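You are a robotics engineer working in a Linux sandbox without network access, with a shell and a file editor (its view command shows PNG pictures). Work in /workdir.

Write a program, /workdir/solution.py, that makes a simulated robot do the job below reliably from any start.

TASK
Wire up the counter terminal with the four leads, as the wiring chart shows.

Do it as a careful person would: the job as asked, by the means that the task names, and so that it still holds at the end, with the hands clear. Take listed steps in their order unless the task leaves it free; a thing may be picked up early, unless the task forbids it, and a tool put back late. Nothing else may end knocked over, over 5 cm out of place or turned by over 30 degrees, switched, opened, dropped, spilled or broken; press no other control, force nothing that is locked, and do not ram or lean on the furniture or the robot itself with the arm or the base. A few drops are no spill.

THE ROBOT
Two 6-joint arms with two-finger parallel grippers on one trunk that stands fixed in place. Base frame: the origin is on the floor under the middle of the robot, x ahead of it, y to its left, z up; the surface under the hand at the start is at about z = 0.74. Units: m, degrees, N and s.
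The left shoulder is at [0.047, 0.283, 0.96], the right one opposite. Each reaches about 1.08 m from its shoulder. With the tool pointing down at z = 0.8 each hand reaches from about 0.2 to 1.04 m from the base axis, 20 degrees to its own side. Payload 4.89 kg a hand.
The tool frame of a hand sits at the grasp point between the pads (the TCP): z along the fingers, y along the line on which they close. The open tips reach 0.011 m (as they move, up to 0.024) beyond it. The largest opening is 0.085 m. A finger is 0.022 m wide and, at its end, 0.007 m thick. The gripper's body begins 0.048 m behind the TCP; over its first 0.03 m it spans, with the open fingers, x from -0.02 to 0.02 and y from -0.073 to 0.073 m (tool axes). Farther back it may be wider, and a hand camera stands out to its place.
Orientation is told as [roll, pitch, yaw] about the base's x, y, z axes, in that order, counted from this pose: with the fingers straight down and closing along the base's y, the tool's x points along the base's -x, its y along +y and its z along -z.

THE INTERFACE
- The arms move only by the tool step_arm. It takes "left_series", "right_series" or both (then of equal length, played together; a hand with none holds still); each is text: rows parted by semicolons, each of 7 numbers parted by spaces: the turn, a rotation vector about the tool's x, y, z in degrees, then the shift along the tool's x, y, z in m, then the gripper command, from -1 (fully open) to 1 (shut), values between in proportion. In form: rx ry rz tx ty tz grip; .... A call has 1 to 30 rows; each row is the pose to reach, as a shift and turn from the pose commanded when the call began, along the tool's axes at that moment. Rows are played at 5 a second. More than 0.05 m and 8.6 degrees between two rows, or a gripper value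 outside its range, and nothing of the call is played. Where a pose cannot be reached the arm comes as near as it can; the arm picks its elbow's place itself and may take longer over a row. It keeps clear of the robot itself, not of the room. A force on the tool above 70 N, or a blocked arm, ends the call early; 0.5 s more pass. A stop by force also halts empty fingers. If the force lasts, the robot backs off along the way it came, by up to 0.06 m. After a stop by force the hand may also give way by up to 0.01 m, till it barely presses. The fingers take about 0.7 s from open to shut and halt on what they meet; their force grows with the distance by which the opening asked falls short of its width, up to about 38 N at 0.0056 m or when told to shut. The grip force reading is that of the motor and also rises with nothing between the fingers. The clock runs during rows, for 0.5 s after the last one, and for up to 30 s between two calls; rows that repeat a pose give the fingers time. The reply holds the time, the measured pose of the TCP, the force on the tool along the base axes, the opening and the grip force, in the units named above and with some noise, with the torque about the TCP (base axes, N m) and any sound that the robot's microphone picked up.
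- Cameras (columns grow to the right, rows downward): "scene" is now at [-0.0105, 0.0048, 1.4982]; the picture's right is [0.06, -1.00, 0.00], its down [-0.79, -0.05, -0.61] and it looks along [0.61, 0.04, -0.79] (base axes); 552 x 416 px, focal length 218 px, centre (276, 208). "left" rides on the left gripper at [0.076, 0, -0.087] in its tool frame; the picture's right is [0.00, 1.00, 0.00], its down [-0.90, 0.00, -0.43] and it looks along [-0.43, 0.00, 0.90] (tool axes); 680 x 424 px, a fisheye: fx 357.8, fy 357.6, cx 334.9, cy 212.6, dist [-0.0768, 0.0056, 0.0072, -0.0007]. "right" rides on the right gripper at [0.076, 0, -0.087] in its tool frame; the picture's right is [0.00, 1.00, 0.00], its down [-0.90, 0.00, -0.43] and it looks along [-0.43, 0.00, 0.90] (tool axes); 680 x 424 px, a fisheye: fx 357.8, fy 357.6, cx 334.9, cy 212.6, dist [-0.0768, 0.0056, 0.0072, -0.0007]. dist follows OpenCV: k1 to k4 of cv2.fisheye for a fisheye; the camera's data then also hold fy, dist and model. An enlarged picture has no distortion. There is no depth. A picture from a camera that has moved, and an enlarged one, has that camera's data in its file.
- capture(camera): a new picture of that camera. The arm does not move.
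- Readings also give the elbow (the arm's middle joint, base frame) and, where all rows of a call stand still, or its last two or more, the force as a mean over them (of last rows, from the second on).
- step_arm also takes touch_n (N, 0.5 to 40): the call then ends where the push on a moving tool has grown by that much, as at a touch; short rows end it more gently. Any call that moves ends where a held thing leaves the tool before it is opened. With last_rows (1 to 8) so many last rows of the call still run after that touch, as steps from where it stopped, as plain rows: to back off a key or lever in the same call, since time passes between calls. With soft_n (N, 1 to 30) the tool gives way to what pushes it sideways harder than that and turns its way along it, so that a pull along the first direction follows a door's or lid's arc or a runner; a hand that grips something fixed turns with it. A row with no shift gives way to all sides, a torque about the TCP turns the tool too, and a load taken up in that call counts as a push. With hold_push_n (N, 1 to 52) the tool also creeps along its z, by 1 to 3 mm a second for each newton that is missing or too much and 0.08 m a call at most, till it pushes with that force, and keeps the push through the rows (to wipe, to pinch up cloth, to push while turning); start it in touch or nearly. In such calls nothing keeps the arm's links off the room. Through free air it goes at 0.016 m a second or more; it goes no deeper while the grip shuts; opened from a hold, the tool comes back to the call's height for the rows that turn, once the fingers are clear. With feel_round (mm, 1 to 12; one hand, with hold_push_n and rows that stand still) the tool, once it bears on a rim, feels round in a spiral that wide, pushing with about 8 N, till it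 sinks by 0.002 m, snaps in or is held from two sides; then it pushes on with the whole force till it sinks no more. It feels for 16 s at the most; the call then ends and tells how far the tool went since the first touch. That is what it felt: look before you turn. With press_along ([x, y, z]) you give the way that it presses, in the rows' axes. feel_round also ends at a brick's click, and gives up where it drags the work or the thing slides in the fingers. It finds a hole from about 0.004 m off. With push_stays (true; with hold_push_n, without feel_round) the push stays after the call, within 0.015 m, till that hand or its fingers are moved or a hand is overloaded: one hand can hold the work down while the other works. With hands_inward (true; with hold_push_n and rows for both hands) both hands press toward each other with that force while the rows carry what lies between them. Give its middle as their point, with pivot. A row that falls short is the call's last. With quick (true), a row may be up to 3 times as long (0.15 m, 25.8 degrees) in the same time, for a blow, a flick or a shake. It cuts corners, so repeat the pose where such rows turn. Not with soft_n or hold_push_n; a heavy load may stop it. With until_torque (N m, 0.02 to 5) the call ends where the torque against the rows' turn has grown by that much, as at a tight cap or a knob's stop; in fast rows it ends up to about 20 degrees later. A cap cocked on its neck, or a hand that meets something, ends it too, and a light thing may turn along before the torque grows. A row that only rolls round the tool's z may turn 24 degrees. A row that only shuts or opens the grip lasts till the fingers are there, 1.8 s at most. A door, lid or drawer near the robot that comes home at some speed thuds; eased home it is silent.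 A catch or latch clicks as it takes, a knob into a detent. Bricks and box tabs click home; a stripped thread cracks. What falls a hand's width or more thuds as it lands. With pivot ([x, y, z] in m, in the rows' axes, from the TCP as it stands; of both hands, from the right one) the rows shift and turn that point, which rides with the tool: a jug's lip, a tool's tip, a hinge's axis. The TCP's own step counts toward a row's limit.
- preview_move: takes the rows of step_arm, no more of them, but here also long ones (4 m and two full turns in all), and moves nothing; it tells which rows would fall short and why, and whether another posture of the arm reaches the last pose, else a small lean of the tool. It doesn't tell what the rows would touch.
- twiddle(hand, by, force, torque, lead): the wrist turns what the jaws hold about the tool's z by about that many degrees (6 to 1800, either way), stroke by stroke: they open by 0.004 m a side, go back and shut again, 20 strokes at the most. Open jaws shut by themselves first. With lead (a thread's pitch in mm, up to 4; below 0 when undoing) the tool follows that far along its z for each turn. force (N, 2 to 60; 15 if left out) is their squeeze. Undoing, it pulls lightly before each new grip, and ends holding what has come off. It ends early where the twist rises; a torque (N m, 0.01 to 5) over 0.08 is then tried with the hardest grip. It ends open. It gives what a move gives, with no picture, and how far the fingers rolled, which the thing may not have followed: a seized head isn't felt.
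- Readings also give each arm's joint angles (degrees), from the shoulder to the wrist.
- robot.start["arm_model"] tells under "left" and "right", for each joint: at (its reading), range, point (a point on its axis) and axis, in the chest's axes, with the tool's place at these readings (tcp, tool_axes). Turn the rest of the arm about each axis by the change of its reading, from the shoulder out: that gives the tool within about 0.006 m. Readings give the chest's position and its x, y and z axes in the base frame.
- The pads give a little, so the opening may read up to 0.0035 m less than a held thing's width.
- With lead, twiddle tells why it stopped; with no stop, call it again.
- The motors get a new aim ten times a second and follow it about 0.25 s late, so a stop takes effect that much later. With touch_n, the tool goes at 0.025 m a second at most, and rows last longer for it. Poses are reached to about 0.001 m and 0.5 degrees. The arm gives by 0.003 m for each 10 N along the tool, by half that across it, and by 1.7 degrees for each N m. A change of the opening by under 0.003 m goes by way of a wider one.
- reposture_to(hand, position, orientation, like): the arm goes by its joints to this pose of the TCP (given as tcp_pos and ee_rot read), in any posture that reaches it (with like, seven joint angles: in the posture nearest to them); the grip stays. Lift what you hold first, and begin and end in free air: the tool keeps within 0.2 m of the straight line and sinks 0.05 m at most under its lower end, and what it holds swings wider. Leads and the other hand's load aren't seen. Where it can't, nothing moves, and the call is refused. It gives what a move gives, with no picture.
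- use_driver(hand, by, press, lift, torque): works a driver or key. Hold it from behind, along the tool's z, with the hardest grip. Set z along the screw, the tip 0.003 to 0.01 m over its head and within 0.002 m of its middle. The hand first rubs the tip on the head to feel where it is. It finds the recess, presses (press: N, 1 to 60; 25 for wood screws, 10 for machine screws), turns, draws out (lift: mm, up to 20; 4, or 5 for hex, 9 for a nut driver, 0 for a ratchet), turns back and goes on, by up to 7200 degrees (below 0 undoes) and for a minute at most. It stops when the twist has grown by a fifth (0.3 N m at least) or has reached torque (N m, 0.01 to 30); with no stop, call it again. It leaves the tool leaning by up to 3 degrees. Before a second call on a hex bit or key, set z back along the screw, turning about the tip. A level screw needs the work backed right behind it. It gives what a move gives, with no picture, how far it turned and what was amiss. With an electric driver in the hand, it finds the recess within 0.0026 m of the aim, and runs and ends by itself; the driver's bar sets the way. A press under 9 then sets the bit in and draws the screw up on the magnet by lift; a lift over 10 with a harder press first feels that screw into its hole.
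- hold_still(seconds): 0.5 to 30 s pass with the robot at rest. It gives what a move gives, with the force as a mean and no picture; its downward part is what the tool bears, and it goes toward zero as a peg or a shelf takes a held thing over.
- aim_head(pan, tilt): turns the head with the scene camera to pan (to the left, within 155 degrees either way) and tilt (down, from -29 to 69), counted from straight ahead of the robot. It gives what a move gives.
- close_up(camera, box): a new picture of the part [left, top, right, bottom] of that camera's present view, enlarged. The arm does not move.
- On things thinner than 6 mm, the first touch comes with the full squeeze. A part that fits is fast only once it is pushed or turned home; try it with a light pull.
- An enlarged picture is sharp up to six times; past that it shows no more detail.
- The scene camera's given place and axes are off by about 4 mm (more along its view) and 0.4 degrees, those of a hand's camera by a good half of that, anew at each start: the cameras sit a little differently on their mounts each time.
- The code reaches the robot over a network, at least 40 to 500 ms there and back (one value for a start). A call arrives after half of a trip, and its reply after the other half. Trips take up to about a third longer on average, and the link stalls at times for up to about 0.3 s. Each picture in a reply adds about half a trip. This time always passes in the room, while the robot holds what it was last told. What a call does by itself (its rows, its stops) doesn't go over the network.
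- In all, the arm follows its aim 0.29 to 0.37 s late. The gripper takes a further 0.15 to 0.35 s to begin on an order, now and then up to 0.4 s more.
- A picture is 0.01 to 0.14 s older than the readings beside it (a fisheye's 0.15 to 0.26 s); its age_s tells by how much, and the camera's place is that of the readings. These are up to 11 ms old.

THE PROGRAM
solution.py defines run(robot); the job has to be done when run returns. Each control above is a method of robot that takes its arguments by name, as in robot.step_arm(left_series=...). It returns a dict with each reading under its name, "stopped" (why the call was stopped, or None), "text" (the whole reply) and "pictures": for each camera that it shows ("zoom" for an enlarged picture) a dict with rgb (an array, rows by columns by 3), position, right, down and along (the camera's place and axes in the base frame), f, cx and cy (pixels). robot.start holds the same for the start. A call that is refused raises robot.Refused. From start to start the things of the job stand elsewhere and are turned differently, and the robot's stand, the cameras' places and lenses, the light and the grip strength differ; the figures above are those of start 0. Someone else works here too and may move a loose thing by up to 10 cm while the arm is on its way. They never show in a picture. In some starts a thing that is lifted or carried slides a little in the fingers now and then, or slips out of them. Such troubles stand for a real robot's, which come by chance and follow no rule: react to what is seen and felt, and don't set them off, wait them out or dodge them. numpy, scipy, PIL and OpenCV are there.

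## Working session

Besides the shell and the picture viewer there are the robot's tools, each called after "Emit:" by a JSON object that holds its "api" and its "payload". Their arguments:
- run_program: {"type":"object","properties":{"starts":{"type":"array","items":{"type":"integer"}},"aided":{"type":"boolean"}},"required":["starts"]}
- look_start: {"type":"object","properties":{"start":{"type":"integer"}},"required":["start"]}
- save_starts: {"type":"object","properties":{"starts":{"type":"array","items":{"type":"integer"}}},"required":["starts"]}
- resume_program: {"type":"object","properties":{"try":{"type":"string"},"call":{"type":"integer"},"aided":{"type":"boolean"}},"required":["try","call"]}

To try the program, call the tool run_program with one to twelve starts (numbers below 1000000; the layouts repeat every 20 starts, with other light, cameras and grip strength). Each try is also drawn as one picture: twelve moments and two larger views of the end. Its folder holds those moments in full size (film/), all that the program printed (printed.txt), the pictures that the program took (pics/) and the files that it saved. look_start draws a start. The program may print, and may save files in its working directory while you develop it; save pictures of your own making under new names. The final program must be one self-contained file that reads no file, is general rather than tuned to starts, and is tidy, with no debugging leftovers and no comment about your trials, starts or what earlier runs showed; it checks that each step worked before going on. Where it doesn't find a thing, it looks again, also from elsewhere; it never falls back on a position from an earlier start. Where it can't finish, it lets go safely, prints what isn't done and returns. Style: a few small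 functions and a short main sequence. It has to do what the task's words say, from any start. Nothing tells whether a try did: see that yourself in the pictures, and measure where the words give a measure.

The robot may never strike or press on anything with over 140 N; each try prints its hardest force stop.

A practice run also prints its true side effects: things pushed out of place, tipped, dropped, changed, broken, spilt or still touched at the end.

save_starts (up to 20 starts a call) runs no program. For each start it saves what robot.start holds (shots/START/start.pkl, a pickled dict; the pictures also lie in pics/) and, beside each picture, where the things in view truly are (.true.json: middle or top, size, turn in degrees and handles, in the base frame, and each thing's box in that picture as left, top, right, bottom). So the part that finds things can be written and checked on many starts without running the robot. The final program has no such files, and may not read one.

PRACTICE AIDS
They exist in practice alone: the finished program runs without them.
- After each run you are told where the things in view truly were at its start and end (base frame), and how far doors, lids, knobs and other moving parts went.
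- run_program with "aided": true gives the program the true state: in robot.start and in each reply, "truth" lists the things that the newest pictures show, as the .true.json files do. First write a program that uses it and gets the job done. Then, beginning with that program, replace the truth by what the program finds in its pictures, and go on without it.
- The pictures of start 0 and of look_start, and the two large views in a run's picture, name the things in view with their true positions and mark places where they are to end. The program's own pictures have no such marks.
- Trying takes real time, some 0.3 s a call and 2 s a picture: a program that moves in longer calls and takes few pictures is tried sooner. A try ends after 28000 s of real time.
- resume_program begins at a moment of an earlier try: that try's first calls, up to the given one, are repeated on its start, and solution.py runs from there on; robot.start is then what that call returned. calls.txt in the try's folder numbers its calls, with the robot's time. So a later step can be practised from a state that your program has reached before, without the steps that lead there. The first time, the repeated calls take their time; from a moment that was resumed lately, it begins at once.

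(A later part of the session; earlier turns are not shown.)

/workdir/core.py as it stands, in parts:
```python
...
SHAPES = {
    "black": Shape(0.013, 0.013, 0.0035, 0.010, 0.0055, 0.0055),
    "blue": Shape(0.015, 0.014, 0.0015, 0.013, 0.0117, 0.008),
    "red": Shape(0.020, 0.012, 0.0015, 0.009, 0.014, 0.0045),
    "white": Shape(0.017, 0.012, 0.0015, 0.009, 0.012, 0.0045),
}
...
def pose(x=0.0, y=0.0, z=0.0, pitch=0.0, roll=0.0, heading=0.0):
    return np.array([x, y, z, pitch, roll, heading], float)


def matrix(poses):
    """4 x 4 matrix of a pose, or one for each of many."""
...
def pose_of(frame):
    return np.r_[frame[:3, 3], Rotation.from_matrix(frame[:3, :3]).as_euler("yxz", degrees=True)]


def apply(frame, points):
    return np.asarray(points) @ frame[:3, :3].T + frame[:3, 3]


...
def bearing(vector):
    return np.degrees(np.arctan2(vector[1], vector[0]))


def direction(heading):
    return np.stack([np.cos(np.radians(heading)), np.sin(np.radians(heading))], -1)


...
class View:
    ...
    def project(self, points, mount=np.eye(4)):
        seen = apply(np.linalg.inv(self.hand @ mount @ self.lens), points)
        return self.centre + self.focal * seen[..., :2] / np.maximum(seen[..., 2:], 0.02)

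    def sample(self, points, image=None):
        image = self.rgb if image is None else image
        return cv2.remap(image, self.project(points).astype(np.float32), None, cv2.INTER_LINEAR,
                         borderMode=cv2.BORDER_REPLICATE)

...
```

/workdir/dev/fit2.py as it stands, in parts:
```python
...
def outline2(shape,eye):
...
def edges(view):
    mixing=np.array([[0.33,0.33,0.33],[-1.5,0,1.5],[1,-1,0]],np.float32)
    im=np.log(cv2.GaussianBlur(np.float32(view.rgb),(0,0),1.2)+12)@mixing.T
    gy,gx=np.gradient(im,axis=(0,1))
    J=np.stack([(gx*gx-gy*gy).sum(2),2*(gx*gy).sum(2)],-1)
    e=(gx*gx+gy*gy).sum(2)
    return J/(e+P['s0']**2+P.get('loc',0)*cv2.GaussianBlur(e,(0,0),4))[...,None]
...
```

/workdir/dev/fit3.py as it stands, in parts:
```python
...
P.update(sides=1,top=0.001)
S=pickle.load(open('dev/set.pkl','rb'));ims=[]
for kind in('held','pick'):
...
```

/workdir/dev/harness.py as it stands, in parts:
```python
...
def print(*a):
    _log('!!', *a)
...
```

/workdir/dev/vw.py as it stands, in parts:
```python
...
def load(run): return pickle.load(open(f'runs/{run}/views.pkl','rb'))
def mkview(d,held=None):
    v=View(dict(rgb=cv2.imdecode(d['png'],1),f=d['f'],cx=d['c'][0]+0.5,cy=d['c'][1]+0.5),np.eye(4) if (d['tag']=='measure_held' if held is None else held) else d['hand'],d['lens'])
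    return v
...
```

View /workdir/v/a.png

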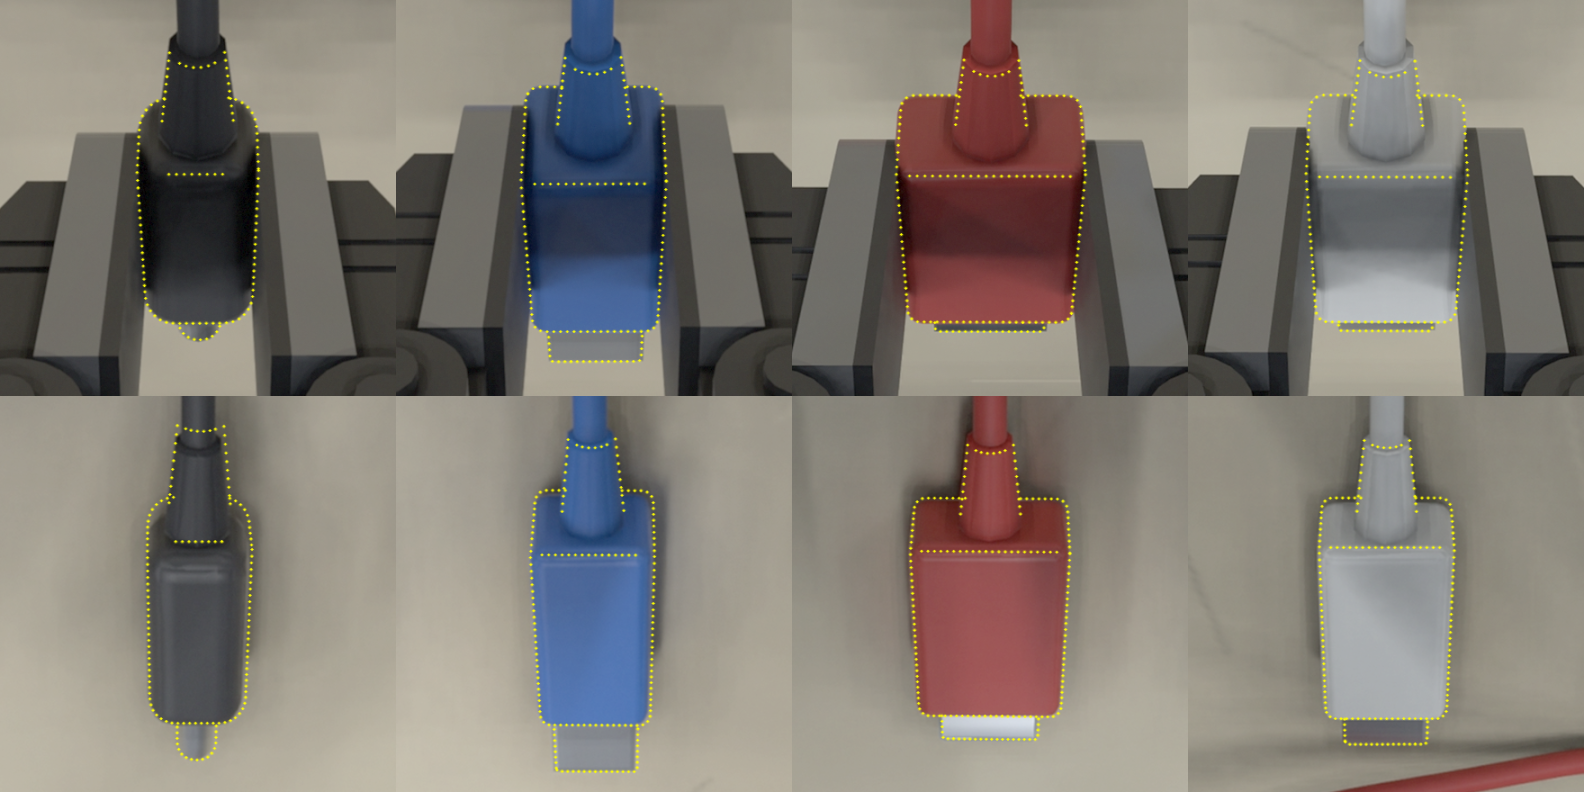

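```bash
cd /workdir && cat > dev/fit4.py <<'E'
from dev.fit2 import *
import dev.fit2 as F
from scipy.optimize import minimize
cv2.setNumThreads(1)
P.update(sides=1,top=0.001)
S=pickle.load(open('dev/set.pkl','rb'))
for c in sys.argv[1:]:
    D=[]
    for kind in('pick','held'):
        L=[s for s in S[kind] if s[3]['plug'][0]==c and abs((s[3]['plug'][1]-s[3]['true'])[3])<3 and abs((s[3]['plug'][1]-s[3]['true'])[2])<0.003 and s[2][-1]['hand'][2,3]>0.045][:16:2]
        for s in L:
            vs=[mkview(d) for d in s[2]];D.append([kind,[(v,cv2.GaussianBlur(edges(v),(0,0),1.5)) for v in vs],s[3]['true'].copy(),s[3]['true'].copy()])
    s0=SHAPES[c]
    x=np.array([30,s0.width*1e3,s0.height*1e3,s0.rounding*1e3+.6,12.5,3.9,2.7,1,s0.tip_width*1e3,s0.tip_height*1e3])
    def setp(x):
        x=x/1000;F.BODY=x[0];F.BOOT=x[4];P.update(round=x[3]-s0.rounding,r0=x[5],r1=x[6],tipcut=x[7])
        return s0._replace(width=x[1],height=x[2],tip_width=x[8],tip_height=x[9])
    def sc(sh,d,poses):
        Fm=matrix(poses);tot=[]
        for v,E in d[1]:
            p,n=outline2(sh,apply(np.linalg.inv(Fm[0]),v.eye));dd=v.project(apply(Fm[0],p+0.001*n))-v.project(apply(Fm[0],p))
            tot.append((v.sample(p@Fm[:,:3,:3].mT+Fm[:,None,:3,3],E)*direction(2*bearing(dd.T))).sum(-1))
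        return np.hstack(tot).mean(1)
    r=np.random.default_rng(0)
    for it in range(6):
        sh=setp(x)
        for d in D:
            for k in(1,.5,.25,.1):
                st=np.vstack([np.zeros(6),r.normal(size=(400,6))])*k*pose(.001,.001,.001,.5,.5,.5)*(1 if it<2 else .3);ps=d[2]+st
                e=(ps-d[3]-matrix(d[3])[:3,0]@np.eye(6)[:3]*0.0005)/pose(.001,.001,.001,.5,.5,.5)
                d[2]=ps[(sc(sh,d,ps)-0.01*(e**2).sum(1)).argmax()]
        for j in range(len(x)):
            cand=[x+np.eye(len(x))[j]*t for t in np.array([0,-.8,-.4,-.15,.15,.4,.8])]
            val=[np.mean([sc(setp(y),d,d[2][None])[0] for d in D]) for y in cand];x=cand[np.argmax(val)]
    print(c,'body w h round boot r0 r1 tipcut tw th',x,round(max(val),3),[np.mean([pose_of(np.linalg.inv(matrix(d[3]))@matrix(d[2])) for d in D if d[0]==k],0)[:4]*[1e3,1e3,1e3,1] for k in('pick','held')])
E
export OMP_NUM_THREADS=1 OPENBLAS_NUM_THREADS=1; python3 -m dev.fit4 black blue & python3 -m dev.fit4 red white; wait
```

```text
black body w h round boot r0 r1 tipcut tw th [29.7 12.4 13.   4.1 11.9  3.8  2.7  0.4  4.9  5.3] 0.746 [array([ 0.9,  0.5,  0.2, -0.1]), array([ 0.5,  0.2,  0.2, -0. ])]
blue body w h round boot r0 r1 tipcut tw th [29.3 14.3 14.4  1.8 12.   4.1  2.   1.3 11.7  8. ] 0.857 [array([ 0.4,  0.5,  0.3, -0.1]), array([ 0.6,  0.1, -0.2, -0.1])]
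red body w h round boot r0 r1 tipcut tw th [29.7 19.6 12.2  2.  12.1  3.6  2.7  0.8 13.8  4.1] 0.858 [array([ 0.1, -0.2,  0.1, -0.1]), array([ 0.8,  0.2, -0.2,  0.1])]
white body w h round boot r0 r1 tipcut tw th [29.9 16.9 12.4  2.1 12.5  4.   2.7  1.4 12.2  4.5] 0.735 [array([ 0.5,  0.1,  0.1, -0.1]), array([ 1. ,  0. , -0.1,  0.1])]
```

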